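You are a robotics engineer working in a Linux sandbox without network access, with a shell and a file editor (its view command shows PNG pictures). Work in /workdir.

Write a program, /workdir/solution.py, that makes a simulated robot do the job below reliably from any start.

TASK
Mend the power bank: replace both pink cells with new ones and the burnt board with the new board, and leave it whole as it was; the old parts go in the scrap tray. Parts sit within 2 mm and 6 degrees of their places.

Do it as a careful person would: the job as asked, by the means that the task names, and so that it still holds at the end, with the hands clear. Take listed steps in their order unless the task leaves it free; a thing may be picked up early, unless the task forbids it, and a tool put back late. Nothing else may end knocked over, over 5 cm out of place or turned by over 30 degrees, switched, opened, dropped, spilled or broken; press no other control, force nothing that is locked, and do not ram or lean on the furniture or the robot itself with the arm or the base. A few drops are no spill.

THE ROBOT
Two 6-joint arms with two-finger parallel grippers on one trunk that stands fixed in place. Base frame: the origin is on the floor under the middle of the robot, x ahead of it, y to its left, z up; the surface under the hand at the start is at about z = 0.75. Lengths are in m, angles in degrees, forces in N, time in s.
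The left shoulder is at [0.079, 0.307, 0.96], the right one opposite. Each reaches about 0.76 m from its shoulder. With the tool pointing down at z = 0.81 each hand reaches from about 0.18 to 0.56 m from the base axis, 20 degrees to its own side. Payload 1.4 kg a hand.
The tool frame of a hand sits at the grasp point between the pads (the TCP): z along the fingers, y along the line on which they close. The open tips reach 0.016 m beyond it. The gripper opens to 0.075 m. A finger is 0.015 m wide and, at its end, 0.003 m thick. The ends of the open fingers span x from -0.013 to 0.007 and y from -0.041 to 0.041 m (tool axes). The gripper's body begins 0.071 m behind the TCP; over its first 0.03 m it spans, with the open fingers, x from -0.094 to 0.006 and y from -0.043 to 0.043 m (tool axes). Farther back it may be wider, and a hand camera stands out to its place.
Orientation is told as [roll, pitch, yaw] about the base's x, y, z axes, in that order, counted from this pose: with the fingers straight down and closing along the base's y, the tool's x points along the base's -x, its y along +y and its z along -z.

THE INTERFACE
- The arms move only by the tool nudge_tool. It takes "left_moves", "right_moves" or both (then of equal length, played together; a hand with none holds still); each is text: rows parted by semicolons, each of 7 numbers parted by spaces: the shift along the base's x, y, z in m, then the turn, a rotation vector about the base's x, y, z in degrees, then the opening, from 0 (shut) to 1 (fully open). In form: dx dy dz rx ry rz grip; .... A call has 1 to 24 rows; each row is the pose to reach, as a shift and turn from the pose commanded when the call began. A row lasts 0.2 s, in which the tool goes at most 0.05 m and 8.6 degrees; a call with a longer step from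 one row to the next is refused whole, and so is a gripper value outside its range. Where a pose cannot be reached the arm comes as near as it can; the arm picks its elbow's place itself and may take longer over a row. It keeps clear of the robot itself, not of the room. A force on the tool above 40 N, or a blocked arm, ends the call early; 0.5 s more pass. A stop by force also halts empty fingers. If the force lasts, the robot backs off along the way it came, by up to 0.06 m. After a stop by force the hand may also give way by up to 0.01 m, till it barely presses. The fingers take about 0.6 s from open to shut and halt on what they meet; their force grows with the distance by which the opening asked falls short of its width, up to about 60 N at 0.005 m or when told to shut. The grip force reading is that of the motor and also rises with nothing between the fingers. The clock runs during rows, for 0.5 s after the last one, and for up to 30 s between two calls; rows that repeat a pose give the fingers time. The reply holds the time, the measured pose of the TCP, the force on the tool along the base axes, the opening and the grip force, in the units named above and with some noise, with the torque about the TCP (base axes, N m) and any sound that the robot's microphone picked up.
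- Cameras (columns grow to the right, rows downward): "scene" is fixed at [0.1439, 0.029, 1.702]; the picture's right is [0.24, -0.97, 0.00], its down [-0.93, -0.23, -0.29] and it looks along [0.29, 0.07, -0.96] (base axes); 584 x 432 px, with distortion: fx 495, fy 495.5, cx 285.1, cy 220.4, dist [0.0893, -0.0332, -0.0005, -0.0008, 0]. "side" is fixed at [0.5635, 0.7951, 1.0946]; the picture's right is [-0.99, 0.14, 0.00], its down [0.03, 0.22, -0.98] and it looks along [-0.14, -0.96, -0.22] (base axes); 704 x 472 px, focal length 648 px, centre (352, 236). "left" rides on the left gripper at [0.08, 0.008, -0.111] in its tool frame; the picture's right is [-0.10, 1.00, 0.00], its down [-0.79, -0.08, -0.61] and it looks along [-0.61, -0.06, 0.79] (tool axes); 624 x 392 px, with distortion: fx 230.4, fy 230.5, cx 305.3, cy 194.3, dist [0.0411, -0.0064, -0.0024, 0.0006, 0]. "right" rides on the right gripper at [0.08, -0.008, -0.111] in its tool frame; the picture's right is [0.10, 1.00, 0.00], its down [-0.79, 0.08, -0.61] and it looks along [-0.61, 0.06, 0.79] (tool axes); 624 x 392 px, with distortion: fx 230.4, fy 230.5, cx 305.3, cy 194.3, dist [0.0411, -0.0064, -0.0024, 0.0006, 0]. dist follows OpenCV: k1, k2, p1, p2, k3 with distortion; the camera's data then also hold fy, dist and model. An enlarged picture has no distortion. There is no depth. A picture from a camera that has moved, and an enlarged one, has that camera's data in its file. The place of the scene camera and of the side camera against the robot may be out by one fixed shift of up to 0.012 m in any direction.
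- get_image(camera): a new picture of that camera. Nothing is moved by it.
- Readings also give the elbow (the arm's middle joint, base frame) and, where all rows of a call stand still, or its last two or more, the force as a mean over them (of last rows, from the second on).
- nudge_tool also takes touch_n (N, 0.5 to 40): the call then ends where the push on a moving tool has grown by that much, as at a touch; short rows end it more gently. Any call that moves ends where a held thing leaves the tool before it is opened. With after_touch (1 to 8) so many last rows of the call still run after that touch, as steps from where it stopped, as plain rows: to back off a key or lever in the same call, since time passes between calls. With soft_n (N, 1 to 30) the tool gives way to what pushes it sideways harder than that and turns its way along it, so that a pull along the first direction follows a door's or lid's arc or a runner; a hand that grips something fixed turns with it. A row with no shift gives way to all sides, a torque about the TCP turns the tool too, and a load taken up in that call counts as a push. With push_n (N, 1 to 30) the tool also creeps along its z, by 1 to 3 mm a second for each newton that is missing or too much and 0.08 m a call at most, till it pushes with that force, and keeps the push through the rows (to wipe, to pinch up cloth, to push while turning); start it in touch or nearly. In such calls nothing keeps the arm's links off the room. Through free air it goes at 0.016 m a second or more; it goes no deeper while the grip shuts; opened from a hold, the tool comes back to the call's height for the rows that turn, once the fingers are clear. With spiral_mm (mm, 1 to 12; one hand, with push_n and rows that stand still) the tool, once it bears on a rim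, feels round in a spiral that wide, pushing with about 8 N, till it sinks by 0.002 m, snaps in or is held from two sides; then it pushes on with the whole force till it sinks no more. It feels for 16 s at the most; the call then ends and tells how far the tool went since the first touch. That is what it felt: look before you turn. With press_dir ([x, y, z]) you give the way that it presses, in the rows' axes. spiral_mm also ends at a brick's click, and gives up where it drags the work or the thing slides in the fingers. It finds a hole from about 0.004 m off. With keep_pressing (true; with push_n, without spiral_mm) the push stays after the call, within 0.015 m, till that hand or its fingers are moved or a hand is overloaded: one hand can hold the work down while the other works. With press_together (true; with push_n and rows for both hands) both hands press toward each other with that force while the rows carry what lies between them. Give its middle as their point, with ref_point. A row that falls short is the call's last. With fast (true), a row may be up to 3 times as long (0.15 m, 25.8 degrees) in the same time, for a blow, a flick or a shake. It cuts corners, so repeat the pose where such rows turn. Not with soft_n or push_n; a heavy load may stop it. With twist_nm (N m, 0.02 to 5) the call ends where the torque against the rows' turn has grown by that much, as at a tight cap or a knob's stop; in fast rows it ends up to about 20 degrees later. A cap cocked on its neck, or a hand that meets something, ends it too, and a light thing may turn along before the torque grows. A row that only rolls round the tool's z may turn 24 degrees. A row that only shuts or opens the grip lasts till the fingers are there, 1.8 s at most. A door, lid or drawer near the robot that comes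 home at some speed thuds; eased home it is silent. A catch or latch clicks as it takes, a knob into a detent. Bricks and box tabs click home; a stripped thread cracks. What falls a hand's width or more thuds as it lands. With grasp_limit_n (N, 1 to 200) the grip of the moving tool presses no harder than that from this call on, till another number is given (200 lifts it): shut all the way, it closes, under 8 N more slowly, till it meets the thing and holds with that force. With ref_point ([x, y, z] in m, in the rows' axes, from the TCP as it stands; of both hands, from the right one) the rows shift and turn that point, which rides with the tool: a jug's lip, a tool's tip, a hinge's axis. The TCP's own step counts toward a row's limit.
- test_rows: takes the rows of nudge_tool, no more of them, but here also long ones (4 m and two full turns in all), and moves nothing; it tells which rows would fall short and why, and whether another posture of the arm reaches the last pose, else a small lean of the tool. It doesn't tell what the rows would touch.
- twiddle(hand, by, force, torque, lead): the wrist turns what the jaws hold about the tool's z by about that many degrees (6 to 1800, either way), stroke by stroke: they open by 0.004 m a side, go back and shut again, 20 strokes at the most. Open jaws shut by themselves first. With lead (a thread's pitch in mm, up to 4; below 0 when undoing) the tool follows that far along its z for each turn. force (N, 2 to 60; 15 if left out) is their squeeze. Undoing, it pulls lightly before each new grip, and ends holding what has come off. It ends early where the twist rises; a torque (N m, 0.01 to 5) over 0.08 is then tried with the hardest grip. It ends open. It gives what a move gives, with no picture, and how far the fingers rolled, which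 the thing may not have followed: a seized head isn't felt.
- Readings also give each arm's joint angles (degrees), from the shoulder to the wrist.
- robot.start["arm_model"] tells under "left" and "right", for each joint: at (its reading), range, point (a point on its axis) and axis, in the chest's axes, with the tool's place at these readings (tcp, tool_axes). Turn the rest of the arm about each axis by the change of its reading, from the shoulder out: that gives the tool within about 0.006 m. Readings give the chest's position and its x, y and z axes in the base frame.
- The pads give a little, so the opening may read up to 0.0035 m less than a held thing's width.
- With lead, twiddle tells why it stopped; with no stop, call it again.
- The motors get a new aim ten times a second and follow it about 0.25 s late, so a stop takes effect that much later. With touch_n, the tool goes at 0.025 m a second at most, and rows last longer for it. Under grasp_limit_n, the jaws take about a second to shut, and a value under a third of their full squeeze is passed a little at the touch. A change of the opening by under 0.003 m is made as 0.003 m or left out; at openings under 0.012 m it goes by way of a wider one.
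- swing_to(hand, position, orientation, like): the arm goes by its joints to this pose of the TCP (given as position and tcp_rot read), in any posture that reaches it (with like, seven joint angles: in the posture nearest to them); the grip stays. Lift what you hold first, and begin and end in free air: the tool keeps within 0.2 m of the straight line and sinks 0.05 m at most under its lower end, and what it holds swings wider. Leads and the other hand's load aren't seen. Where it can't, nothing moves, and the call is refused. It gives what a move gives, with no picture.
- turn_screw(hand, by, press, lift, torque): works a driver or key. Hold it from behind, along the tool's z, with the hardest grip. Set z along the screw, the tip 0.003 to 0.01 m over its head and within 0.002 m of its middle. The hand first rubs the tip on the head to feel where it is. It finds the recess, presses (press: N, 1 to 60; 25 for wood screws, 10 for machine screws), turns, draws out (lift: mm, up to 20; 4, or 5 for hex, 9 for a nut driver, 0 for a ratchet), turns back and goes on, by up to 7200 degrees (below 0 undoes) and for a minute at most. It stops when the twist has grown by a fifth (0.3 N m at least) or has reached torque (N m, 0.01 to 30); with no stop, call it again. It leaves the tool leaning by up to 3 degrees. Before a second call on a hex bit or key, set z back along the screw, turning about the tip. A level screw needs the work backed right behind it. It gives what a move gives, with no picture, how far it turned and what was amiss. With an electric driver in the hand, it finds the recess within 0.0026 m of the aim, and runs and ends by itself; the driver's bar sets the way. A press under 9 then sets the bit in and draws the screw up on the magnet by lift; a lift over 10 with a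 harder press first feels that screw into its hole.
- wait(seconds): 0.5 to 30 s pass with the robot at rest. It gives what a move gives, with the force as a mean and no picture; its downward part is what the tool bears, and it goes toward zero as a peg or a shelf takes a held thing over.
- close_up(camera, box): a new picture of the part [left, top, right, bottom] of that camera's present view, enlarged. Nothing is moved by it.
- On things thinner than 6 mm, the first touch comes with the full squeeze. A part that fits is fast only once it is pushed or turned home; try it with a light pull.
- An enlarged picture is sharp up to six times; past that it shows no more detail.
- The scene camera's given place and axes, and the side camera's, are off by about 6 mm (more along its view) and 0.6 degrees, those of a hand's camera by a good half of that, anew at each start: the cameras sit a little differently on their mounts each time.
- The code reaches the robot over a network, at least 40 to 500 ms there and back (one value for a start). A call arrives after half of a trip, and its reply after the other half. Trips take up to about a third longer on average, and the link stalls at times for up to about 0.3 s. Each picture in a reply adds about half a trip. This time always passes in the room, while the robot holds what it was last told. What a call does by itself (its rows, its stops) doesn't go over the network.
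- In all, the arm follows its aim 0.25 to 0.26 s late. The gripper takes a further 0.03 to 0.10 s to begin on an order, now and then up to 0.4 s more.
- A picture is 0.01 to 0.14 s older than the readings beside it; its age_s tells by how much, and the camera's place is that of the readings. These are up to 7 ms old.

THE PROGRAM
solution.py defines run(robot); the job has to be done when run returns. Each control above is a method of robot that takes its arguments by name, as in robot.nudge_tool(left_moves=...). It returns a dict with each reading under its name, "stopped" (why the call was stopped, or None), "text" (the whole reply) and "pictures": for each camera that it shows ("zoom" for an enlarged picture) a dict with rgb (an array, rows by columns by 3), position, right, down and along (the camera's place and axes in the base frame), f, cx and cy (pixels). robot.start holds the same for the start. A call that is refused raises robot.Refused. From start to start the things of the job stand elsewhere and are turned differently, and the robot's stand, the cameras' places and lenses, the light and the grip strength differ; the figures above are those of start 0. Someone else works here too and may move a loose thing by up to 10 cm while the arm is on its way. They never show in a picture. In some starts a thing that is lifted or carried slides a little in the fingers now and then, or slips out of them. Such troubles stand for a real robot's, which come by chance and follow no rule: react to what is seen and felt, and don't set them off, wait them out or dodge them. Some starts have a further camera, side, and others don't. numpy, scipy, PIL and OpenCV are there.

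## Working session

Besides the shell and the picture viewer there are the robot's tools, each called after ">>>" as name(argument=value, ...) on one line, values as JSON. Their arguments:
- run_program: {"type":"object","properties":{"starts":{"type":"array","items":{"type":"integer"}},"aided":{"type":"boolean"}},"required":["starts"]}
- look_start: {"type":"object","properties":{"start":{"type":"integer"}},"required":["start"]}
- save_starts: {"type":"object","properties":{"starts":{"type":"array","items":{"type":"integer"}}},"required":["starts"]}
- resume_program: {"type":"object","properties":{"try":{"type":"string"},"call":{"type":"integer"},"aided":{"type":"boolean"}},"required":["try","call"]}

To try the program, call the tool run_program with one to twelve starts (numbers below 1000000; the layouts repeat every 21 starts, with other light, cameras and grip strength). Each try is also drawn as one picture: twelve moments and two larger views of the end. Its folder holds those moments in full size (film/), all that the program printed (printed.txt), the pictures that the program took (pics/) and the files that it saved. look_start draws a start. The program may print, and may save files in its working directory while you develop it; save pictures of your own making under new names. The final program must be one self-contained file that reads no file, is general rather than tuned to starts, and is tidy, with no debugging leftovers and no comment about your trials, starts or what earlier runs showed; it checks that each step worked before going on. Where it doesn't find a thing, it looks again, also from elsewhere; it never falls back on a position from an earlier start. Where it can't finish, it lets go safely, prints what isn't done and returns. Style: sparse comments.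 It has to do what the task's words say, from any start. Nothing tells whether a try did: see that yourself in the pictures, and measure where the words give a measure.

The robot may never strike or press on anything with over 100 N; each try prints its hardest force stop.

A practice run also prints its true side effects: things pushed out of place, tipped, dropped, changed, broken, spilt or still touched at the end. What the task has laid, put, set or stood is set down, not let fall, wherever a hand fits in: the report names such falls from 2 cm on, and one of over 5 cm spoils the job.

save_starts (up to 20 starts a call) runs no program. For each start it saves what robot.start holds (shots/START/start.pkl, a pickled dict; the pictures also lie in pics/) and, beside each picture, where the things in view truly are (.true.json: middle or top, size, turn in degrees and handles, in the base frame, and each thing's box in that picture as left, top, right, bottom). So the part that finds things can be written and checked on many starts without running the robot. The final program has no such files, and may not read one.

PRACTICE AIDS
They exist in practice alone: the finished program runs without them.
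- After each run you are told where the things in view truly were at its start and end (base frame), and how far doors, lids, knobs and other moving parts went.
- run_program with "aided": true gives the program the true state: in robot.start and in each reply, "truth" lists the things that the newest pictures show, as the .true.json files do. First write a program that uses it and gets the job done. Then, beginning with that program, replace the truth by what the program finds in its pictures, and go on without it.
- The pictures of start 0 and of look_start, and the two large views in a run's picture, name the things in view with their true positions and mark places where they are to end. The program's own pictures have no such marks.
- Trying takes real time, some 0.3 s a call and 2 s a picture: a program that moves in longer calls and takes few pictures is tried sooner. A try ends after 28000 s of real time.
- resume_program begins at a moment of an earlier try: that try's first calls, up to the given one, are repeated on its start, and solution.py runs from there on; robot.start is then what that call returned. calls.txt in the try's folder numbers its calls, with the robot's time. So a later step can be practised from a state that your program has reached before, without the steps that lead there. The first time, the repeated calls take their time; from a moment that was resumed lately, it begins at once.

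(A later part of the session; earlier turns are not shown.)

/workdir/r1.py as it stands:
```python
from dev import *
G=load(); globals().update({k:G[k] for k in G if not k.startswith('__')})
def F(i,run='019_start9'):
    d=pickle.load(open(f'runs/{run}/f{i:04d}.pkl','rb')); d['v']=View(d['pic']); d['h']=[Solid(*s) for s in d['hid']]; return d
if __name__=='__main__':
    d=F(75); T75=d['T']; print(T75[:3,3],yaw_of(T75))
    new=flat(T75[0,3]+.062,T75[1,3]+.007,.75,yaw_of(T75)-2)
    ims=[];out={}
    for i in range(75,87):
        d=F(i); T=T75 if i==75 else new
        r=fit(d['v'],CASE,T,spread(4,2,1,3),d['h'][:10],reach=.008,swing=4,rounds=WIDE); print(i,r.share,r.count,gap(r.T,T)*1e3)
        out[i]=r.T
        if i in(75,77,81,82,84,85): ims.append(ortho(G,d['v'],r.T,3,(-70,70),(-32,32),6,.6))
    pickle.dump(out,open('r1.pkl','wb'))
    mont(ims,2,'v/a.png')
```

```bash
cd /workdir && cat src/c_vision.py src/d_shapes.py
```

```text
# ---------------------------------------------------------------- fitting shapes to pictures

class View:
    """A picture and the pose of its camera (x right, y down, z along)."""

    def __init__(self, picture, T=None):
        self.rgb = np.asarray(picture["rgb"]).astype(np.float32)
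        self.given = camera_pose(picture)
        self.T = self.given if T is None else T
        self.f = np.array([picture["f"], picture.get("fy", picture["f"])], float)
        self.c = np.array([picture["cx"], picture["cy"]], float) - PIXEL_CENTRE
        self.dist = picture.get("dist")
        self.size = np.array(self.rgb.shape[1::-1])
        self.smooth = {}

    @property
    def eye(self):
        return self.T[:3, 3]

    def project(self, P):
        Q = (np.asarray(P, float) - self.eye) @ self.T[:3, :3]
        u = Q[..., :2] / np.maximum(Q[..., 2:], 1e-3)
        if self.dist is not None:
            k1, k2, p1, p2 = self.dist[:4]
            x, y = u[..., 0], u[..., 1]
            r = x * x + y * y
            s = 1 + k1 * np.minimum(r, 3) + k2 * np.minimum(r, 3) ** 2
            u = np.stack([x * s + 2 * p1 * x * y + p2 * (r + 2 * x * x),
                          y * s + p1 * (r + 2 * y * y) + 2 * p2 * x * y], -1)
        return u * self.f + self.c

    def inside(self, u, margin=0):
        return np.all((u >= margin) & (u <= self.size - 1 - margin), axis=-1)

    def sample(self, u, blur=0.0):
        if blur not in self.smooth:
            self.smooth[blur] = cv2.GaussianBlur(self.rgb, (0, 0), blur) if blur else self.rgb
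        grid = np.clip(u, -1, 4000).reshape(len(u), -1, 2).astype(np.float32)
        out = cv2.remap(self.smooth[blur], grid, None, cv2.INTER_LINEAR, borderMode=cv2.BORDER_REPLICATE)
        return out.reshape(u.shape[:-1] + (3,))


def camera_pose(picture):
    u, _, vt = np.linalg.svd(np.c_[picture["right"], picture["down"], picture["along"]])
    return pose(picture["position"], u @ vt)


PIXEL_CENTRE = 0.0
WIDE, CLOSE = (3.5, 2.2, 1.4, 0.8, 0.6), (1.4, 0.9, 0.6)
LIGHT, DARK = (1 / 3,) * 3, (-1 / 3,) * 3


def edge(a, b, out, colour, step=2.0, weight=1.0):
    """Rows of point, tangent, outward side, colour contrast and weight along a line given in mm."""
    a, b = np.array(a, float), np.array(b, float)
    length = norm(b - a)
    n = max(1, int(length / step))
    t = (np.arange(n)[:, None] + 0.5) / n
    t = 0.5 + (t - 0.5) * max(0.0, 1 - 1.0 / length)
    return np.c_[(a + t * (b - a)) * MM, np.tile(np.r_[unit(b - a), unit(out), colour, weight], (n, 1))]


class Facets:
    """The outline of a convex solid. A shaded one also shows creases, and no edge of a face seen edge-on."""

    def __init__(self, solid, colour, step=2.0, weight=1.0, shaded=False, skip=()):
        self.shaded, self.middle = shaded, solid.corners.mean(0)
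        on = np.abs(solid.corners @ solid.planes[:, :3].T + solid.planes[:, 3]) < 0.01 * MM
        names = ["xXyYzZ"[2 * np.abs(n).argmax() + (n.sum() > 0)] if np.abs(n).max() > 0.99 else ""
                 for n in solid.planes[:, :3]]
        self.edges = []
        for pair in itertools.combinations(range(len(names)), 2):
            ends = solid.corners[on[:, pair].all(1)] / MM
            if len(ends) < 2 or any(set(word) <= {names[i] for i in pair} for word in skip):
                continue
            planes, along = solid.planes[list(pair)], unit(ends[-1] - ends[0])
            depths = [np.linalg.norm(np.cross(solid.corners[on[:, i]] - ends[0] * MM, along), axis=1).max() for i in pair]
            line = ends[0], ends[-1], planes[:, :3].sum(0)
            self.edges.append((planes, np.array(depths), edge(*line, colour, step, weight),
                               edge(*line, LIGHT, step, -0.5 * weight)))

    def rows(self, eye, focal):
        scale = focal / np.square(eye - self.middle).sum()
        lines = []
        for planes, depths, outline, crease in self.edges:
            widths = (planes[:, :3] @ eye + planes[:, 3]) * depths * scale
            if self.shaded and any(1 < w < 4 for w in widths):
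                continue
            if (widths[0] > 0) != (widths[1] > 0):
                lines.append(outline)
            elif self.shaded and widths.min() > 1:
                lines.append(crease)
        return lines


class Drum:
    """The outline of a cylinder along x; bands are (from, to, colour) in mm, rings (x, side, colour)."""

    def __init__(self, radius, bands, rings, centre=(0, 0)):
        self.radius, self.bands, self.rings, self.centre = radius, bands, rings, np.array([0.0, *centre])
        self.ends = {-1: bands[0][0], 1: bands[-1][1]}

    def rows(self, eye, focal):
        e, r = eye / MM - self.centre, self.radius
        towards, half = math.atan2(e[2], e[1]), math.acos(min(1.0, r / math.hypot(e[1], e[2])))
        lines = []
        for a in (towards - half, towards + half):
            out = np.array([0, math.cos(a), math.sin(a)])
            for start, end, colour in self.bands:
                lines.append(edge(self.centre + r * out + (start, 0, 0), self.centre + r * out + (end, 0, 0),
                                  out, colour))
        for x, side, colour in self.rings:
            facing = x == self.ends[side] and side * (e[0] - x) > 0
            a = towards + (math.pi + np.linspace(-1, 1, 16) * (math.pi - half) * 0.9 if facing
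                           else np.linspace(-1, 1, 14) * half * 0.85)
            out = np.c_[0 * a, np.cos(a), np.sin(a)]
            lines.append(np.c_[(self.centre + r * out + (x, 0, 0)) * MM, np.cross((1, 0, 0), out),
                               out * facing + (side, 0, 0), np.tile(np.r_[colour, 1.5], (len(a), 1))])
        return lines


class Marks:
    """Lines that stay where they are from any side; with facing, they count only when seen from that side."""

    def __init__(self, *lines, facing=None):
        self.lines, self.facing = list(lines), facing

    def rows(self, eye, focal):
        if self.facing is not None and unit(eye - self.lines[0][0, :3]) @ self.facing < 0.25:
            return []
        return self.lines


def patch(points, colour, step=2.0, weight=1.0, facing=None):
    """The border of a flat convex mark, from its corners in mm."""
    P = np.array(points, float)
    lines = []
    for a, b in zip(P, np.roll(P, -1, 0)):
        out, along = a - P.mean(0), unit(b - a)
        lines.append(edge(a, b, out - (out @ along) * along, colour, step, weight))
    return Marks(*lines, facing=facing)


def oblong(x, y, z):
    return [(x[0], y[0], z), (x[1], y[0], z), (x[1], y[1], z), (x[0], y[1], z)]


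class Placed:
    """A shape as a part of a larger one."""

    def __init__(self, shape, T):
        self.shape, self.T = shape, T

    def rows(self, eye, focal):
        rows = self.shape.rows(apply(inv(self.T), eye), focal).copy()
        rows[:, :9] = (rows[:, :9].reshape(-1, 3, 3) @ self.T[:3, :3].T).reshape(-1, 9)
        rows[:, :3] += self.T[:3, 3]
        return [rows]


class Shape:
    def __init__(self, parts, solids):
        self.parts, self.solids = parts, solids
        self.corners = np.vstack([solid.corners for solid in solids])

    def rows(self, eye, focal):
        return np.vstack([np.zeros((0, 13))] + [r for part in self.parts for r in part.rows(eye, focal)])

    def outline(self, view, T, hidden_by=()):
        eye = apply(inv(T), view.eye)
        rows = self.rows(eye, view.f[0])
        keep = np.ones(len(rows), bool)
        for solid in self.solids:
            keep &= ~solid.hides(eye, rows[:, :3] + 0.3 * MM * rows[:, 6:9], 0.8 * MM)
        P = apply(T, rows[:, :3])
        for solid in hidden_by:
            keep &= ~solid.hides(view.eye, P)
        return rows[keep & view.inside(view.project(P), 4)]

    def at(self, T, grow=0.0):
        return [solid.at(T, grow) for solid in self.solids]

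    def joined(self, others):
        """This shape with others, given as (shape, pose), fixed to it."""
        return Shape(self.parts + [Placed(*other) for other in others],
                     self.solids + [solid for shape, T in others for solid in shape.at(T)])


def edge_normals(view, T, rows):
    P = apply(T, rows[:, :3])
    u = view.project(P)
    along = unit(view.project(P + 1e-4 * rows[:, 3:6] @ T[:3, :3].T) - u)
    n = np.c_[-along[:, 1], along[:, 0]]
    out = view.project(P + 1e-4 * rows[:, 6:9] @ T[:3, :3].T) - u
    return u, along, n * np.where((n * out).sum(1) < 0, -1, 1)[:, None]


def pixel_motion(view, T, rows):
    """How each point moves in the picture for a small shift and turn of the shape."""
    P = apply(T, rows[:, :3])
    u = view.project(P)
    D = np.stack([(view.project(P + 1e-5 * e) - u) / 1e-5 for e in np.eye(3)], -1)
    return np.concatenate([D, np.cross((P - T[:3, 3])[:, None], D)], -1)


def contrast(inner, outer, rows):
    """Relative step in the wanted colour from outside to inside; weight below 0 takes either sign."""
    shape = (len(rows),) + (1,) * (inner.ndim - 2)
    step = ((inner - outer) * rows[:, 9:12].reshape(shape + (3,))).sum(-1)
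    step = np.where(rows[:, 12].reshape(shape) < 0, np.abs(step), step)
    return step, step / ((inner + outer).mean(-1) / 2 + 25)


def search(view, shape, T, hidden_by, reach, swing, count):
    """The few level shifts and turns of the shape at which its outline matches best."""
    rows = shape.outline(view, T, hidden_by)
    if len(rows) < 8:
        return [T]
    rows = rows[np.linspace(0, len(rows) - 1, min(len(rows), 170)).astype(int)]
    centre = apply(T, rows[:, :3]).mean(0)
    u, _, n = edge_normals(view, T, rows)
    J = pixel_motion(view, T, rows)
    pivot = lever(T[:3, 3] - centre)
    scale = view.f[0] / norm(centre - view.eye)
    step = max(1.2 / scale, 0.45 * MM, reach / 10)
    arm = max(np.linalg.norm(apply(T, rows[:, :3]) - centre, axis=1).max(), 0.01)
    shifts = np.arange(-round(reach / step), round(reach / step) + 1) * step
    half = min(9, round(swing * DEG * arm / step / 1.3))
    turns = np.linspace(-swing, swing, 2 * half + 1) * DEG if half else np.zeros(1)
    grid = np.array([(x, y, 0, 0, 0, a) for x in shifts for y in shifts for a in turns]) @ pivot.T
    at = u[:, None] + (J @ grid.T).transpose(0, 2, 1)
    width = round(max(1.2, 0.7 * step * scale), 1)
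    _, c = contrast(view.sample(at - width * n[:, None], width * 0.7),
                    view.sample(at + width * n[:, None], width * 0.7), rows)
    score = (np.abs(rows[:, 12]) @ (c / (np.abs(c) + 0.25))).reshape(len(shifts), len(shifts), -1)
    peaks = np.flatnonzero(score == ndimage.maximum_filter(score, 3))
    return [nudged(T, grid[i]) for i in peaks[np.argsort(-score.ravel()[peaks])[:count]]]


def find_edges(view, T, rows, reach):
    """For each outline point: its normal, the pixel where the edge is, and how clear it is."""
    u, along, n = edge_normals(view, T, rows)
    s = np.arange(-reach - 2, reach + 2.1, 0.5)
    t = np.linspace(-2, 2, 5)
    at = u[:, None, None] + s[None, :, None, None] * n[:, None, None] + t[None, None, :, None] * along[:, None, None]
    profile = view.sample(at, 0.7).mean(2)
    step, c = contrast(profile[:, :-4], profile[:, 4:], rows)
    s = s[2:-2]
    peak = np.zeros_like(step, bool)
    peak[:, 1:-1] = (step[:, 1:-1] >= step[:, :-2]) & (step[:, 1:-1] > step[:, 2:]) & (step[:, 1:-1] > 0)
    merit = np.where(peak, np.sqrt(np.abs(c)) * np.exp(-0.5 * (s / reach) ** 2), 0)
    k = np.clip(merit.argmax(1), 1, len(s) - 2)
    i = np.arange(len(rows))
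    a, b, d = step[i, k - 1], step[i, k], step[i, k + 1]
    offset = s[k] + 0.5 * np.clip((a - d) / np.minimum(2 * (a - 2 * b + d), -1e-6), -0.5, 0.5)
    clear = np.where(merit[i, k] > 0, np.clip((c[i, k] - 0.025) / 0.12, 0, 1), 0)
    return n, u + offset[:, None] * n, clear


class Fit:
    def __init__(self, T, info=None, share=0.0, count=0, merit=-1.0):
        self.T, self.share, self.count, self.merit = T, share, count, merit
        self.info = np.zeros((6, 6)) if info is None else info


def spread(shift, height, tilt, yaw):
    """Information matrix of a pose known within these mm and degrees."""
    return np.diag(sigmas(shift, height, tilt, yaw) ** -2)


def refine(view, shape, T, anchor, prior, hidden_by, rounds):
    """Draw the outline onto the nearest edges, looking for them within so many mm in each round."""
    scale = view.f[0] * MM / norm(T[:3, 3] - view.eye)
    for i, reach in enumerate(rounds):
        if i < 2:
            rows = shape.outline(view, T, hidden_by)
        if len(rows) < 8:
            return Fit(T)
        width = max(2.5, round(reach * scale))
        n, found, clear = find_edges(view, T, rows, width)
        J = np.einsum("ni,nij->nj", n, pixel_motion(view, T, rows))
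        weight = np.abs(rows[:, 12])
        miss = (n * (found - view.project(apply(T, rows[:, :3])))).sum(1)
        step, pull = np.zeros(6), prior @ gap(anchor, T)
        for tolerance in width * np.array([0.9, 0.6, 0.45, 0.4]):
            w = clear * weight / (0.8 + 0.1 * width) ** 2 / (1 + ((miss - J @ step) / tolerance) ** 2) ** 2
            info = (J * w[:, None]).T @ J
            step = np.linalg.solve(info + prior, J.T @ (w * miss) + pull)
        T, miss = nudged(T, step), np.abs(miss - J @ step) / max(1.3, 0.4 * scale)
    good = (miss < 1) & (clear > 0.3)
    merit = (weight * clear / (1 + miss ** 4)).sum() / (weight.sum() + 10)
    return Fit(T, info, float(weight[good].sum() / weight.sum()), int(good.sum()), float(merit))


def fit(view, shape, T, prior, hidden_by=(), reach=3 * MM, swing=3.0):
    """The pose near T at which a shape best matches the edges in the picture."""
    def best(start, reach, swing, rounds):
        starts = search(view, shape, start, hidden_by, reach, swing, 4)
        return max((refine(view, shape, S, T, prior, hidden_by, rounds) for S in starts), key=lambda f: f.merit)

    if reach <= 4 * MM:
        return best(T, reach, swing, CLOSE)
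    rough = best(T, reach, swing, WIDE)
    return max(rough, best(rough.T, 3 * MM, min(swing, 3.0), CLOSE), key=lambda f: f.merit)


# ---------------------------------------------------------------- what the things look like (mm)

TABLE = 0.75
PINK, RED, GREEN = (0.8, -0.3, 0.0), (1.0, -0.5, -0.5), (-0.6, 1.0, -0.4)
YELLOW, BLUE, BROWN = (0.3, 0.7, -1.0), (-1.0, 0.0, 1.0), (0.9, 0.3, -0.8)


def both(make):
    return [make(1), make(-1)]


def span(a, b, side):
    return tuple(sorted((a * side, b * side)))


@functools.lru_cache(None)
def finger_shape(width):
    front = np.array([(4.1, 2.67, 16), (4.57, 7.57, -12.1), (4.96, 18.95, -40)])
    back = np.array([(-6.1, 0, 16), (-19.1, 0, 1.6), (-31.2, 0, -18)])
    lines, solids = [], []
    for s in (1, -1):
        def put(P):
            return (np.asarray(P, float) + (0, width / 2, 0)) * (1, s, 1)
        for i in (0, 1):
            lines.append(edge(*put(front[i:i + 2]), (0, s, 0), DARK, 1.5))
            if width > 40:
                lines.append(edge(*put(back[i:i + 2]), (0, -s, 0), DARK, 1.5, 0.5))
        lines.append(edge(*put([(4.1, 0, 16), (4.1, 1.6, 16)]), (0.7, 0, 0.7), DARK, 0.4, 2))
        for ends in (((16, -6, 2.7), (-12, -34, 7.6)), ((-12, -34, 7.6), (-62, -96, 27))):
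            solids.append(Solid(put([(x, y, z) for z, rear, thick in ends for x in (5, rear) for y in (0, thick)]) * MM))
    solids.append(block((-96, 12), (-50, 50), (-200, -68)))
    return Shape([Marks(*lines)], solids)


def cell_shape(colour, band):
    drum = Drum(9, [(-31.7, 23.6, colour), (23.6, 31, RED)], [(-31.7, -1, colour), (23.6, 1, band), (31, 1, RED)])
    return Shape([drum], [rod((-31.7, 31), 8.8)])


def board_shape(card):
    plate = block((-10.5, 10.5), (-22.5, 22.5), (0, 1.8))
    shells = both(lambda s: block((-10.7, 2.6), span(8.4, 21.2, s), (1.8, 7.8)))
    parts = [Facets(plate, card, 1.5)] + [Facets(solid, LIGHT, 1.5, skip=("z", "x")) for solid in shells]
    parts += both(lambda s: patch([(-10.7, y * s, z) for y, z in ((8.9, 2.2), (20.7, 2.2), (20.7, 6.9), (8.9, 6.9))], DARK, 1.5))
    return Shape(parts, [plate, block((3, 10), (-3.5, 3.5), (1.6, 6)), block((-11, -5), (-4, 4), (1.6, 4.5))] + shells)


def case_shape():
    profile = np.array([(32.7, 2), (36.5, 2), (36.5, 17.7), (34.1, 17.7), (32.7, 15.5)])
    parts = [patch(oblong((42.6, 60.2), (-21.6, 21.6), 26.5), LIGHT, 2.0, -0.5),
             patch([(-64.7, y, z) for y, z in ((-28.5, 0), (28.5, 0), (28.5, 8), (-28.5, 8))], DARK, 1.5, facing=(-1, 0, 0))]
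    parts += both(lambda s: patch([(x, 28.5 * s, z) for x, z in ((-64.7, 0), (38, 0), (38, 8), (-64.7, 8))], DARK, 3.0, 0.7,
                                  facing=(0, s, 0)))
    solids = [block((-64.5, -62.5), (-28, 28), (0, 8)), block((-64.5, 38), (-28, 28), (0, 2)),
              prism([(38, 0), (66, 0), (66, 24), (63, 26.4), (41, 26.4), (38, 24)], (-28.5, 28.5))]
    for y in (16, -16):
        plus, minus = (prism(profile * (s, 1), (y - 6, y + 6)) for s in (1, -1))
        solids += [plus, minus, block((-64.5, 38), span(26.4, 28.3, y / 16), (0, 8))]
        parts += [Facets(plus, RED, 1.2, skip=("z",)), Facets(prism(profile[2:] * (-1, 1), (y - 6, y + 6)), LIGHT, 0.7),
                  patch(oblong((-22.5, -17.9), (y + 1, y + 4.6), 3.2), LIGHT, 1.0),
                  patch(oblong((20.6, 22.6), (y - 4.5, y + 4.5), 3.2), RED, 1.0)]
    return Shape(parts, solids)


def clip_shape():
    plate, stem = block((-6.7, 6.7), (-25.1, 25.1), (12.4, 13.9)), block((-6.8, 6.8), (-5.3, 5.3), (0, 12.4))
    lips = both(lambda s: block((-6.7, 6.7), span(23.8, 25.1, s), (9.4, 12.4)))
    return Shape([Facets(plate, YELLOW, 1.5)] + [Facets(solid, YELLOW, 1.5, skip=("Z",)) for solid in [stem] + lips],
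                 [plate, stem] + lips)


def lid_shape():
    body = block((-51.7, 51.7), (-28.7, 28.7), (0, 17.6))
    return Shape([Facets(body, LIGHT, shaded=True, skip=("xz", "Xz")),
                  patch([(38, -8.2, 17.6), (38, 8.2, 17.6), (48, 0, 17.6)], DARK, 1.5)], [body])


CASE, CLIP, LID = case_shape(), clip_shape(), lid_shape()
OLD_CELL, NEW_CELL = cell_shape(PINK, (0, 0.3, 0.7)), cell_shape(GREEN, (-0.7, 0.7, 0))
OLD_BOARD, NEW_BOARD = board_shape(BROWN), board_shape(BLUE)
SEATS = {"lid": pose((-0.0139, 0, 0.0087)), "clip": pose((0, 0, 0.0098)), "board": pose((-0.0504, 0, 0.0087)),
         "left cell": pose((0.0002, 0.016, 0.0129)), "right cell": pose((0.0002, -0.016, 0.0129))}
```

```bash
cd /workdir && cat src/e_sight.py devhook.py e.py sv.py
```

```text
# ---------------------------------------------------------------- keeping track of things

def innovation(found, T, prior, noise):
    """What the picture alone says of the step from T to the fitted pose, and how far that can be trusted."""
    covariance = np.linalg.inv(found.info + spread(500, 500, 500, 500))
    miss = covariance @ (found.info + prior) @ gap(found.T, T)
    return miss, covariance * max(1, found.count / 15) + np.diag(noise ** 2)


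class Thing:
    """Something on the bench: loose, seated in the case, or in a hand."""

    def __init__(self, name, shape):
        self.name, self.shape = name, shape
        self.seat = self.arm = self.before_camera = self.as_taken = None

    @property
    def in_hand(self):
        return self.arm.mount @ self.before_camera

    def taken(self, arm, in_hand):
        self.seat, self.arm, arm.load = None, arm, self
        self.before_camera = self.as_taken = inv(arm.mount) @ in_hand


class Sight:
    def __init__(self, robot):
        self.link, self.estimate = Link(robot), Estimate()
        self.arms = {hand: Arm(self.link, self.estimate, hand) for hand in HANDS}
        self.case = Thing("power bank", CASE)
        self.things = []
        self.lenses = {}
        for camera in ("scene",) + HANDS:
            picture = (robot.start.get("pictures") or {}).get(camera)
            if picture is None:
                picture = self.link.call("get_image", camera=camera)["pictures"][camera]
            lens = View(picture)
            if camera in HANDS:
                lens.T = inv(self.arms[camera].reading) @ lens.T
            self.lenses[camera] = lens
        self.estimate.set("scene", self.lenses["scene"].T, sigmas(7, 10, 0.7, 0.7))

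    def where(self, thing):
        if thing.arm:
            return thing.arm.T @ thing.in_hand
        if thing.seat:
            return self.estimate.value[self.case] @ SEATS[thing.seat]
        return self.estimate.value[thing]

    def note(self, thing, T, sigma):
        """The thing now lies loose at about T."""
        if thing.arm:
            thing.arm.load = None
        thing.seat = thing.arm = None
        self.estimate.set(thing, T, sigma)
        if thing not in self.things:
            self.things.append(thing)

    def shape_of(self, thing):
        if thing is not self.case:
            return thing.shape
        seated = [t for t in self.things if t.seat]
        shown = [t for t in seated if t.seat == "lid"] or seated
        return CASE.joined([(t.shape, SEATS[t.seat]) for t in shown])

    def placed(self, camera, given):
        """The true pose of a camera, from the one that its picture gives."""
        if camera == "scene":
            return self.estimate.value["scene"] @ inv(self.lenses["scene"].T) @ given
        arm = self.arms[camera]
        return arm.T @ self.estimate.value[camera, "mount"] @ inv(arm.reading) @ given

    def lens(self, camera, tool=None):
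        """The view of a camera as it stands, or with its hand at the pose tool; it holds no new picture."""
        view = copy.copy(self.lenses[camera])
        if camera == "scene":
            view.T = self.estimate.value["scene"]
        else:
            view.T = (self.arms[camera].T if tool is None else tool) @ self.estimate.value[camera, "mount"] @ view.T
        return view

    def snap(self, camera, points=None, margin=0.01):
        """A new picture from a camera at rest, enlarged to the given points."""
        for _ in range(6):
            if points is None:
                picture = self.link.call("get_image", camera=camera)["pictures"][camera]
            else:
                picture = self.link.call("close_up", camera=camera, box=self.frame(camera, points, margin))["pictures"]["zoom"]
            if camera == "scene":
                break
            arm = self.arms[camera]
            if norm(apply(arm.reading, self.lenses[camera].eye) - picture["position"]) < 0.9 * MM:
                break
            arm.rest()
        view = View(picture, self.placed(camera, camera_pose(picture)))
        view.camera = camera
        return view

    def frame(self, camera, points, margin):
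        lens = self.lens(camera)
        u = lens.project(points)
        scale = lens.f[0] / norm(np.mean(points, 0) - lens.eye)
        low, high = np.maximum(u.min(0) - margin * scale, 0), np.minimum(u.max(0) + margin * scale, lens.size)
        half = lens.size * np.clip(((high - low) / lens.size).max(), max(1 / 6, 0.18 * MM * scale), 1) / 2
        middle = np.clip((low + high) / 2, half, lens.size - half)
        return [int(v) for v in np.r_[middle - half, middle + half]]

    def blockers(self, thing):
        solids = []
        for arm in self.arms.values():
            solids += finger_shape(round(arm.width)).at(arm.T, 1.0 * MM)
        near = self.where(thing)[:3, 3]
        for other in self.things:
            if other is not thing and not (other.seat and thing is self.case):
                T = self.where(other)
                if norm(T[:3, 3] - near) < 0.16:
                    solids += other.shape.at(T, 0.8 * MM if other.arm else 0.0)
        return solids

    def errors(self, camera, thing):
        """How the filter's unknowns move a thing against the camera."""
        p = self.where(thing)[:3, 3]
        if camera == "scene":
            return {thing: np.eye(6), "scene": -lever(p - self.estimate.value["scene"][:3, 3])}
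        arm = self.arms[camera]
        T = arm.T
        A = lever(p - T[:3, 3])
        joints = -A @ jacobian(camera, arm.q) * DEG
        return {thing: np.eye(6), (camera, "zero"): joints, (camera, "play"): joints,
                (camera, "mount"): -A @ np.kron(np.eye(2), T[:3, :3])}

    def measure(self, view, thing, stray=0.2):
        """Fit a loose thing, which may have strayed by so many mm, and tell the filter; True if it was seen."""
        T = self.where(thing)
        self.estimate.fade(thing, np.ones(6), sigmas(stray, 0, 0, stray * 0.7))
        parts = self.errors(view.camera, thing)
        shape, hidden = self.shape_of(thing), self.blockers(thing)
        for extra in (1.0, 6.0):
            doubt = 2 * self.estimate.doubt(parts) + np.diag(sigmas(extra, 1, 0.4, extra) ** 2)
            prior = np.linalg.inv(doubt)
            found = fit(view, shape, T, prior, hidden, reach=min(0.035, 1.7 * math.sqrt(doubt[:3, :3].trace()) + MM),
                        swing=min(15.0, 2 * math.sqrt(doubt[5, 5]) / DEG + 1))
            if found.merit >= 0.62 and found.count >= 25:
                break
        else:
            return False
        far = norm(T[:3, 3] - view.eye)
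        miss, noise = innovation(found, T, prior, sigmas(0.1 + 0.6 * far, 0.15 + 1.5 * far, 0.4, 0.1))
        if miss @ np.linalg.solve(self.estimate.doubt(parts) + noise, miss) > 14:
            level = np.clip(gap(found.T, T), -0.05, 0.3)
            self.estimate.fade(thing, np.ones(6), sigmas(norm(level[:3]) / MM, 0, 0, abs(level[5]) / DEG + 0.3))
        self.estimate.update(parts, miss, noise)
        view.T = self.placed(view.camera, view.given)
        return True

    def look(self, camera, thing, stray=0.2):
        """Measure a thing, and what the camera's hand holds, in a new picture."""
        T = self.where(thing)
        doubt = self.estimate.doubt(self.errors(camera, thing))
        points = apply(T, self.shape_of(thing).corners)
        load = self.arms[camera].load if camera in HANDS else None
        if load and norm(self.where(load)[:3, 3] - T[:3, 3]) < 0.08:
            points = np.vstack([points, apply(self.where(load), load.shape.corners)])
        else:
            load = None
        view = self.snap(camera, points, 0.006 + 2 * math.sqrt(doubt[:3, :3].trace()) + 2 * stray * MM)
        if load:
            self.measure_held(view, load)
        return self.measure(view, thing, stray)

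    def measure_held(self, view, thing):
        """Fit a thing between the fingers, where it may have slid; True if it was seen there."""
        tool = thing.arm.T
        T = tool @ thing.arm.mount @ thing.as_taken
        axes = np.kron(np.eye(2), tool[:3, :3])
        firm, slid = (axes @ np.diag(np.r_[np.array([slide, 0.8, slide]) * MM, np.array([1.5, pitch, 1.5]) * DEG] ** 2) @ axes.T
                      for slide, pitch in ((0.8, 0.8), (5.0, 8.0)))
        hidden = self.blockers(thing)
        for doubt, reach in ((3 * firm, 3.5 * MM), (slid, 12 * MM)):
            prior = np.linalg.inv(doubt)
            found = fit(view, thing.shape, T, prior, hidden, reach=reach, swing=2)
            if found.merit >= 0.55 and found.count >= 20:
                break
        else:
            return False
        miss, noise = innovation(found, T, prior, sigmas(0.15, 0.15, 0.4, 0.2))
        doubt = firm if miss @ np.linalg.solve(firm + noise, miss) < 14 else slid
        thing.before_camera = inv(tool @ thing.arm.mount) @ nudged(T, doubt @ np.linalg.solve(doubt + noise, miss))
        if doubt is slid:
            thing.as_taken = thing.before_camera
        return True

    def see_fingers(self, arm):
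        """Find how the hand's camera sits, from the outline of the fingers."""
        key = arm.hand, "mount"
        shape = finger_shape(round(arm.width, 1))
        view = self.snap(arm.hand, apply(arm.T, [(0.004, y, z) for y in (-0.05, 0.05) for z in (0.016, -0.03)]))
        view.T = inv(arm.T) @ view.T
        doubt = self.estimate.doubt({key: np.eye(6)})
        prior = np.linalg.inv(doubt + np.diag(sigmas(0.3, 0.3, 0.1, 0.1) ** 2))
        outline = Shape(shape.parts, shape.solids[-1:])
        found = fit(view, outline, np.eye(4), prior, reach=2.5 * math.sqrt(doubt[1, 1]) + 2 * MM, swing=0)
        if found.share < 0.6:
            return False
        self.estimate.update({key: -np.eye(6)}, *innovation(found, np.eye(4), prior, sigmas(0.2, 0.2, 0.3, 0.3)))
        return True


# ======== DEV ONLY
import pickle, os, time
np.set_printoptions(precision=2, suppress=True, linewidth=170)
S6 = np.array([1e3] * 3 + [1 / DEG] * 3)
DEV = {"n": 0, "log": []}
def dev_draw(view, shape, T, hid):
    im = (255 * (np.clip(view.rgb[:, :, ::-1], 0, 255) / 255) ** .65).astype(np.uint8).copy()
    rows = shape.outline(view, T, hid)
    if len(rows):
        n, found, clear = find_edges(view, T, rows, 2.5)
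        u = view.project(apply(T, rows[:, :3])); miss = np.abs((n * (found - u)).sum(1))
        for a, m, c in zip(u, miss, clear):
            cv2.circle(im, tuple(int(v) for v in np.round(a * 8)), 8, (0, 255, 0) if m < 1.3 and c > .3 else (255, 0, 255), -1, cv2.LINE_AA, 3)
    return im
_fit = fit
def fit(view, shape, T, prior, hidden_by=(), **k):
    r = _fit(view, shape, T, prior, hidden_by, **k)
    DEV["n"] += 1
    import sys
    fr = sys._getframe(1); th = fr.f_locals.get("thing"); name = fr.f_code.co_name + ":" + (th.name if th else "")
    im = dev_draw(view, shape, r.T, hidden_by)
    cv2.putText(im, "%d %s %.2f" % (DEV["n"], name, r.merit), (3, 14), 0, .5, (0, 255, 255))
    cv2.imwrite("f%04d.jpg" % DEV["n"], im, [1, 85])
    print("   fit", DEV["n"], "c%d" % DEV.get("calls", 0), getattr(view, "camera", ""), name, "%.2f" % r.merit, r.count, (gap(r.T, T) * S6).round(1), "chi %.1f" % math.sqrt(gap(r.T, T) @ prior @ gap(r.T, T)))
    if DEV.get("keep"):
        pic = dict(rgb=view.rgb.astype(np.uint8), f=view.f[0], fy=view.f[1], cx=view.c[0], cy=view.c[1], dist=view.dist,
                   position=view.T[:3, 3], right=view.T[:3, 0], down=view.T[:3, 1], along=view.T[:3, 2])
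        pickle.dump(dict(name=name, pic=pic, T0=T, T=r.T, prior=prior, k=k, hid=[(s.corners, s.planes) for s in hidden_by],
                         seats=[(t.name, t.seat) for t in DEV["sight"].things if t.seat]), open("f%04d.pkl" % DEV["n"], "wb"))
    return r
_call = Link.call
def call(self, name, **a):
    r = _call(self, name, **a); DEV["calls"] = DEV.get("calls", 0) + 1
    if r.get("truth"): DEV["truth"] = r["truth"]
    known = ("stops so far", "clock", "left_", "right_", "chest", "left joints", "right joints")
    extra = [l for l in r.get("text", "").splitlines() if not l.startswith(known)] if name not in ("close_up", "get_image") else []
    if name == "wait": DEV["waits"] = DEV.get("waits", 0) + 1; print("  w", end="")
    if extra or r.get("stopped"): print("  >> c%d" % DEV["calls"], name, r.get("stopped"), extra)
    return r
Link.call = call
_init = Sight.__init__
def init(self, robot):
    DEV["sight"] = self; DEV["truth"] = robot.start.get("truth"); _init(self, robot)
Sight.__init__ = init
def true(name):
    return [t for t in DEV["truth"] or [] if t["name"] == name]
def run(robot):
    s=Sight(robot); out={}
    def keep(n,cam):
        out[n]=dict(pic=s.link.call('get_image',camera=cam)['pictures'][cam],now={k:v for k,v in s.link.now.items() if k not in('pictures','arm_model','text')})
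    for a in s.arms.values():
        a.settle(); T=a.T
        a.ramp([ik(a.hand,pose(T[:3,3]+UP*(1.12-T[2,3])*t,turn(1,-30*t)@T))[0] for t in(.33,.66,1)])
    for a in s.arms.values():
        a.ramp([np.array([-12,-20,88,84,90,0.])]); a.rest()
    keep('scene','scene')
    for h,a in s.arms.items():
        keep(h+'0',h)
        a.ramp([np.array([25,-15,88,84,90,0.])]); a.rest(); keep(h+'1',h)
        a.ramp([np.array([-12,-20,88,84,90,0.])])
    pickle.dump(out,open('survey.pkl','wb'))
from r1 import *
from t4 import truth
LAY=(0,1,3,4,5,6,10,13,14,17)
def SV(s): return pickle.load(open(f'runs/030_start{s}/survey.pkl','rb'))
def TR(s):
    out=truth(s)
    for f in glob.glob(f'runs/030_start{s}/pics/*.true.json'):
        d=json.load(open(f)); d=d if isinstance(d,list) else d['things']
        out+=[t for t in d if (t['name'],t.get('centre')) not in [(o['name'],o.get('centre')) for o in out]]
    return out
if __name__=='__main__':
    xs=np.arange(.1,.85,.003); ys=np.arange(-.55,.55,.003); X,Y=np.meshgrid(xs,ys,indexing='ij'); ims=[]
    for s in LAY:
        d=SV(s); v=View(d['scene']['pic']); u=v.project(np.stack([X,Y,0*X+.755],-1)); im=v.sample(u,.7)+4; ok=v.inside(u)
        l=np.log(im); core=ok&(X>.25)&(X<.65)&(abs(Y)<.3); L=l.mean(-1); ch=np.stack([l[...,0]-l[...,1],l[...,2]-l[...,1]],-1)
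        sel=core&(L<np.percentile(L[core],70)); m=np.median(ch[sel],0)
        for r in(.1,.05,.04): k=sel&(np.linalg.norm(ch-m,axis=-1)<r); m=ch[k].mean(0)
        L0=np.median(L[k]); print(s,'mat',m,np.exp(L0).round(),'share %.2f'%(k.sum()/core.sum()))
        ims.append(np.ascontiguousarray(np.clip(np.stack([128+(ch[...,1]-m[1])*500,128+(L-L0)*100,128+(ch[...,0]-m[0])*500],-1)*ok[...,None],0,255).astype(np.uint8)[::-1,::-1]))
    mont([cv2.resize(i,None,fx=1.5,fy=1.5) for i in ims],4,'v/a.png')
```

```bash
cd /workdir; cat t4.py r1.py mont.py fm.py pr.sh; cat e_teardown.py
```

```text
from dev import *
def truth(s):
    out=[]
    for f in glob.glob(f'shots/{s}/pics/*.true.json'):
        d=json.load(open(f)); d=d if isinstance(d,list) else d['things']
        for t in d:
            k=(t['name'],tuple(t.get('centre',t.get('top',()))))
            if k not in [(o['name'],tuple(o.get('centre',o.get('top',())))) for o in out]: out.append(t)
    return out
if __name__=='__main__':
    ims=[]; names=set()
    for s in range(20):
        T=truth(s)
        im=np.full((400,480,3),255,np.uint8)
        px=lambda x,y:(int(240-y*450),int(390-x*450))
        for sg in (1,-1):
            cv2.circle(im,px(.06,.3*sg),int(.52*450),(200,200,200),1); cv2.circle(im,px(.06,.3*sg),8,(0,0,0),-1)
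        for t in T:
            names.add(t['name'])
            if 'centre' not in t or 'size' not in t: continue
            col={'power bank case':(0,0,0),'red scrap tray':(0,0,255),'new green cell':(0,160,0),'new board':(255,0,0),'large water bottle':(255,0,255),'white spares tray':(150,150,150)}.get(t['name'],(0,180,220))
            if t['name'] in('white power bank lid','burnt board'): continue
            c,sn=np.cos(np.radians(t['yaw'])),np.sin(np.radians(t['yaw'])); a,b=t['size'][0]/2,t['size'][1]/2
            P=[px(t['centre'][0]+c*u-sn*v,t['centre'][1]+sn*u+c*v) for u,v in((a,b),(-a,b),(-a,-b),(a,-b))]
            cv2.polylines(im,[np.array(P)],True,col,1); cv2.line(im,P[0],P[3],col,3)
        ims.append(im)
        g=lambda n:[(t['centre'][0],t['centre'][1],t['yaw']) for t in T if t['name']==n]
        print(s,'case',g('power bank case'),'board',g('new board'),'cells',g('new green cell'),'scrap',g('red scrap tray'),'bottle',[x[:2] for x in g('large water bottle')])
    print(names)
    mont(ims,5,'v/a.png',[str(i) for i in range(20)])
from dev import *
G=load(); globals().update({k:G[k] for k in G if not k.startswith('__')})
def F(i,run='019_start9'):
    d=pickle.load(open(f'runs/{run}/f{i:04d}.pkl','rb')); d['v']=View(d['pic']); d['h']=[Solid(*s) for s in d['hid']]; return d
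if __name__=='__main__':
    d=F(75); T75=d['T']; print(T75[:3,3],yaw_of(T75))
    new=flat(T75[0,3]+.062,T75[1,3]+.007,.75,yaw_of(T75)-2)
    ims=[];out={}
    for i in range(75,87):
        d=F(i); T=T75 if i==75 else new
        r=fit(d['v'],CASE,T,spread(4,2,1,3),d['h'][:10],reach=.008,swing=4,rounds=WIDE); print(i,r.share,r.count,gap(r.T,T)*1e3)
        out[i]=r.T
        if i in(75,77,81,82,84,85): ims.append(ortho(G,d['v'],r.T,3,(-70,70),(-32,32),6,.6))
    pickle.dump(out,open('r1.pkl','wb'))
    mont(ims,2,'v/a.png')
import cv2,sys,numpy as np
def mont(ims,cols,out=None,labels=None):
    h=max(i.shape[0] for i in ims); w=max(i.shape[1] for i in ims)
    rows=(len(ims)+cols-1)//cols
    M=np.zeros((rows*h,cols*w,3),np.uint8)
    for k,i in enumerate(ims):
        if i.ndim==2: i=cv2.cvtColor(i,cv2.COLOR_GRAY2BGR)
        r,c=divmod(k,cols); M[r*h:r*h+i.shape[0],c*w:c*w+i.shape[1]]=i
        if labels: cv2.putText(M,str(labels[k]),(c*w+4,r*h+16),0,0.55,(0,255,255),2)
    if out: cv2.imwrite(out,M)
    return M
if __name__=='__main__':
    out=sys.argv[1]; cols=int(sys.argv[2]); sc=float(sys.argv[3])
    fs=sys.argv[4:]
    ims=[cv2.imread(f) for f in fs]
    if sc!=1: ims=[cv2.resize(i,None,fx=sc,fy=sc,interpolation=cv2.INTER_AREA if sc<1 else cv2.INTER_CUBIC) for i in ims]
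    mont(ims,cols,out,[f.split('/')[-1][:-4] for f in fs])
import sys,cv2
from mont import mont
run=sys.argv[1]; cols=int(sys.argv[2]); sc=float(sys.argv[3]); ids=[]
for a in sys.argv[4:]:
    if '-' in a: x,y=a.split('-'); ids+=range(int(x),int(y)+1)
    else: ids.append(int(a))
ims=[cv2.imread(f'runs/{run}/f{i:04d}.jpg') for i in ids]
mont([cv2.resize(i,(int(624*sc),int(i.shape[0]*624*sc/i.shape[1])),interpolation=cv2.INTER_AREA) for i in ims if i is not None],cols,'v/a.png')
#!/bin/sh
# pr.sh run [from] [to]
cut -c1-190 /workdir/runs/$1/printed.txt | sed 's/measure:power bank/case/; s/measure_held/held/; s/measure://; s/  */ /g' | sed -n "${2:-1},${3:-\$}p"
def tool(x,y,z,tilt,yaw=0):
    T=turn(2,yaw)@turn(1,tilt)@DOWN; T[:3,3]=np.array([x,y,z])*MM-T[:3,:3]@[0,0,TIP*MM]; return T
def go(a,T): a.ramp([ik(a.hand,T)[0]-a.error])
def servo(s,a,thing,rel,tol=.8,n=5):
    for i in range(n):
        a.move(s.where(thing)@rel); s.look(a.hand,thing)
        e=gap(s.where(thing)@rel,a.T)*S6; print('  servo',e.round(1))
        if norm(e[:3])<tol: break
def hold(s,R):
    rel=pose((.052,0,.027))@turn(2,90)@turn(0,45)@DOWN@pose((0,0,-TIP*MM))
    R.grip(0); go(R,shifted(s.where(s.case)@rel,UP*.06)); s.look('right',s.case)
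    servo(s,R,s.case,shifted(rel,UP*.006),1.5,3)
    R.move(shifted(s.where(s.case)@rel,-UP*.006)); print('touch',gap(s.where(s.case)@rel,R.T)*S6,R.force)
    q=R.joints; R.press(-25*UP); print('pressed',gap(s.where(s.case)@rel,R.T)*S6,R.force); return q
def unhold(s,R,q):
    R.ramp([q]); R.move(shifted(R.T,UP*.06)); go(R,pose((.25,-.35,.95))@DOWN)
def pull(s,L,th,n=12):
    T0=L.T; a0=fk(L.hand,L.aim)
    for i in range(1,n):
        L.ramp([ik(L.hand,shifted(a0,UP*.006*i))[0]]); d=gap(L.T,T0)*S6; print('  pull',i*6,d.round(1),L.force.round(1),L.width)
        if d[2]>10: break
    th.in_hand=inv(T0)@s.where(th); th.seat=None; th.arm=L; L.load=th
def run(robot):
    s=Sight(robot); DEV['keep']=1; L,R=s.arms['left'],s.arms['right']
    t=true('power bank case')[0]; s.note(s.case,flat(*t['centre'][:2],TABLE,t['yaw']),sigmas(10,.2,.1,2))
    P={}
    for n,sh,seat in(('lid',LID,'lid'),('clip',CLIP,'clip'),('c1',OLD_CELL,'left cell'),('c2',OLD_CELL,'right cell'),('b',OLD_BOARD,'board')):
        th=P[n]=Thing(n,sh); th.seat=seat; s.things.append(th)
    for a in(L,R):
        a.settle(); s.see_fingers(a); a.grip(25); s.see_fingers(a); a.grip(75); print(gap(s.estimate.value[a.hand,'mount'],np.eye(4))*S6)
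    go(R,pose((.25,-.35,.95))@DOWN); go(L,pose((.25,.35,.95))@DOWN); s.look('scene',s.case)
    C=lambda:s.where(s.case)
    for rel in(tool(20,0,110,0),tool(20,0,90,-20,30),tool(0,0,60,-20)): go(L,C()@rel); s.look('left',s.case)
    q=hold(s,R)
    for z in(45,30,17): servo(s,L,s.case,tool(-5,0,z,-20),1.2,3)
    L.grip(0); print('grip',L.width); s.look('left',s.case)
    pull(s,L,P['lid']); L.move(shifted(L.T,UP*.02))
    s.measure_held(s.snap('left',apply(s.where(P['lid']),LID.corners)),P['lid'],sigmas(2,2,3,3))
    unhold(s,R,q)
    spot=C()@pose((-.01,.085*(-1 if C()[0,1]>0 else 1),0)); 
    go(L,shifted(spot,UP*.05)@inv(P['lid'].in_hand))
    for z in(10,4,0,-4): L.move(shifted(spot,UP*z*MM)@inv(P['lid'].in_hand)); print('set',z,gap(s.where(P['lid']),spot)*S6,L.force)
    L.relax(); L.grip(75); s.note(P['lid'],spot,sigmas(2,.2,.1,2)); L.move(shifted(L.T,UP*.05)); s.look('left',P['lid'])
    go(L,C()@tool(0,0,60,-20)); s.look('left',s.case,2); L.grip(62)
    q=hold(s,R)
    for z in(40,28,20): servo(s,L,s.case,tool(0,0,z,-20),1.,3)
    L.grip(0); print('grip',L.width); pull(s,L,P['clip']); L.move(shifted(L.T,UP*.02))
    s.measure_held(s.snap('left',apply(s.where(P['clip']),CLIP.corners)),P['clip'],sigmas(2,2,5,3))
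    spot=s.where(P['lid'])@pose((0,0,.018))
    go(L,shifted(spot,UP*.04)@inv(P['clip'].in_hand))
    for z in(10,4,0,-3): L.move(shifted(spot,UP*z*MM)@inv(P['clip'].in_hand)); print('set',z,gap(s.where(P['clip']),spot)*S6,L.force)
    L.relax(); L.grip(62); s.note(P['clip'],spot,sigmas(2,.2,.1,2)); L.move(shifted(L.T,UP*.04)); s.look('left',P['clip'])
    print('CALLS',DEV['calls'])
    L.grip(55); go(L,C()@tool(-55,0,50,-20)); s.look('left',s.case,1)
    for z in(30,20,12): servo(s,L,s.case,tool(-55,0,z,-20),1.,3)
    L.grip(0); print('grip',L.width); pull(s,L,P['b']); L.move(shifted(L.T,UP*.02))
    s.measure_held(s.snap('left',apply(s.where(P['b']),OLD_BOARD.corners)),P['b'],sigmas(2,2,5,3))
    s.look('left',s.case)
    def away(th,spot):
        go(L,shifted(spot,UP*.05)@inv(th.in_hand))
        for z in(10,2,-3): L.move(shifted(spot,UP*z*MM)@inv(th.in_hand)); print('set',z,gap(s.where(th),spot)*S6,L.force)
        L.relax(); L.grip(L.width+10); s.note(th,spot,sigmas(2,.2,.1,2)); L.move(shifted(L.T,UP*.05)); s.look('left',th)
    away(P['b'],C()@pose((-.095,-.03,0)))
    for n,y,spot in(('c1',16,(-.1,-.08,.009)),('c2',-16,(-.17,.1,.009))):
        L.grip(25); go(L,C()@tool(-8,y,50,-20)); s.look('left',s.case,1)
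        for z in(30,20,10): servo(s,L,s.case,tool(-8,y,z,-20),1.,3)
        L.grip(0); print('grip',L.width); pull(s,L,P[n]); L.move(shifted(L.T,UP*.02))
        s.measure_held(s.snap('left',apply(s.where(P[n]),OLD_CELL.corners)),P[n],sigmas(2,2,5,3)); s.look('left',s.case)
        away(P[n],C()@pose(spot))
    unhold(s,R,q); L.grip(75)
    for rel in(tool(20,0,110,0),tool(20,0,60,-20,30),tool(10,0,60,-20,-30),tool(0,0,40,-20),tool(-10,0,40,-40),tool(40,0,40,10)): go(L,C()@rel); s.look('left',s.case)
    go(L,pose((.25,.35,.95))@DOWN); s.look('scene',s.case)
    for rel in(tool(-20,0,90,0,180),tool(-20,0,60,-20,150),tool(-10,0,60,-10,210),tool(-30,0,40,-20,180),tool(0,-20,40,-20,90)): go(R,C()@rel); s.look('right',s.case)
    pickle.dump((s.estimate.value[s.case],s.estimate.value['left','zero']),open('log.pkl','wb'))
```

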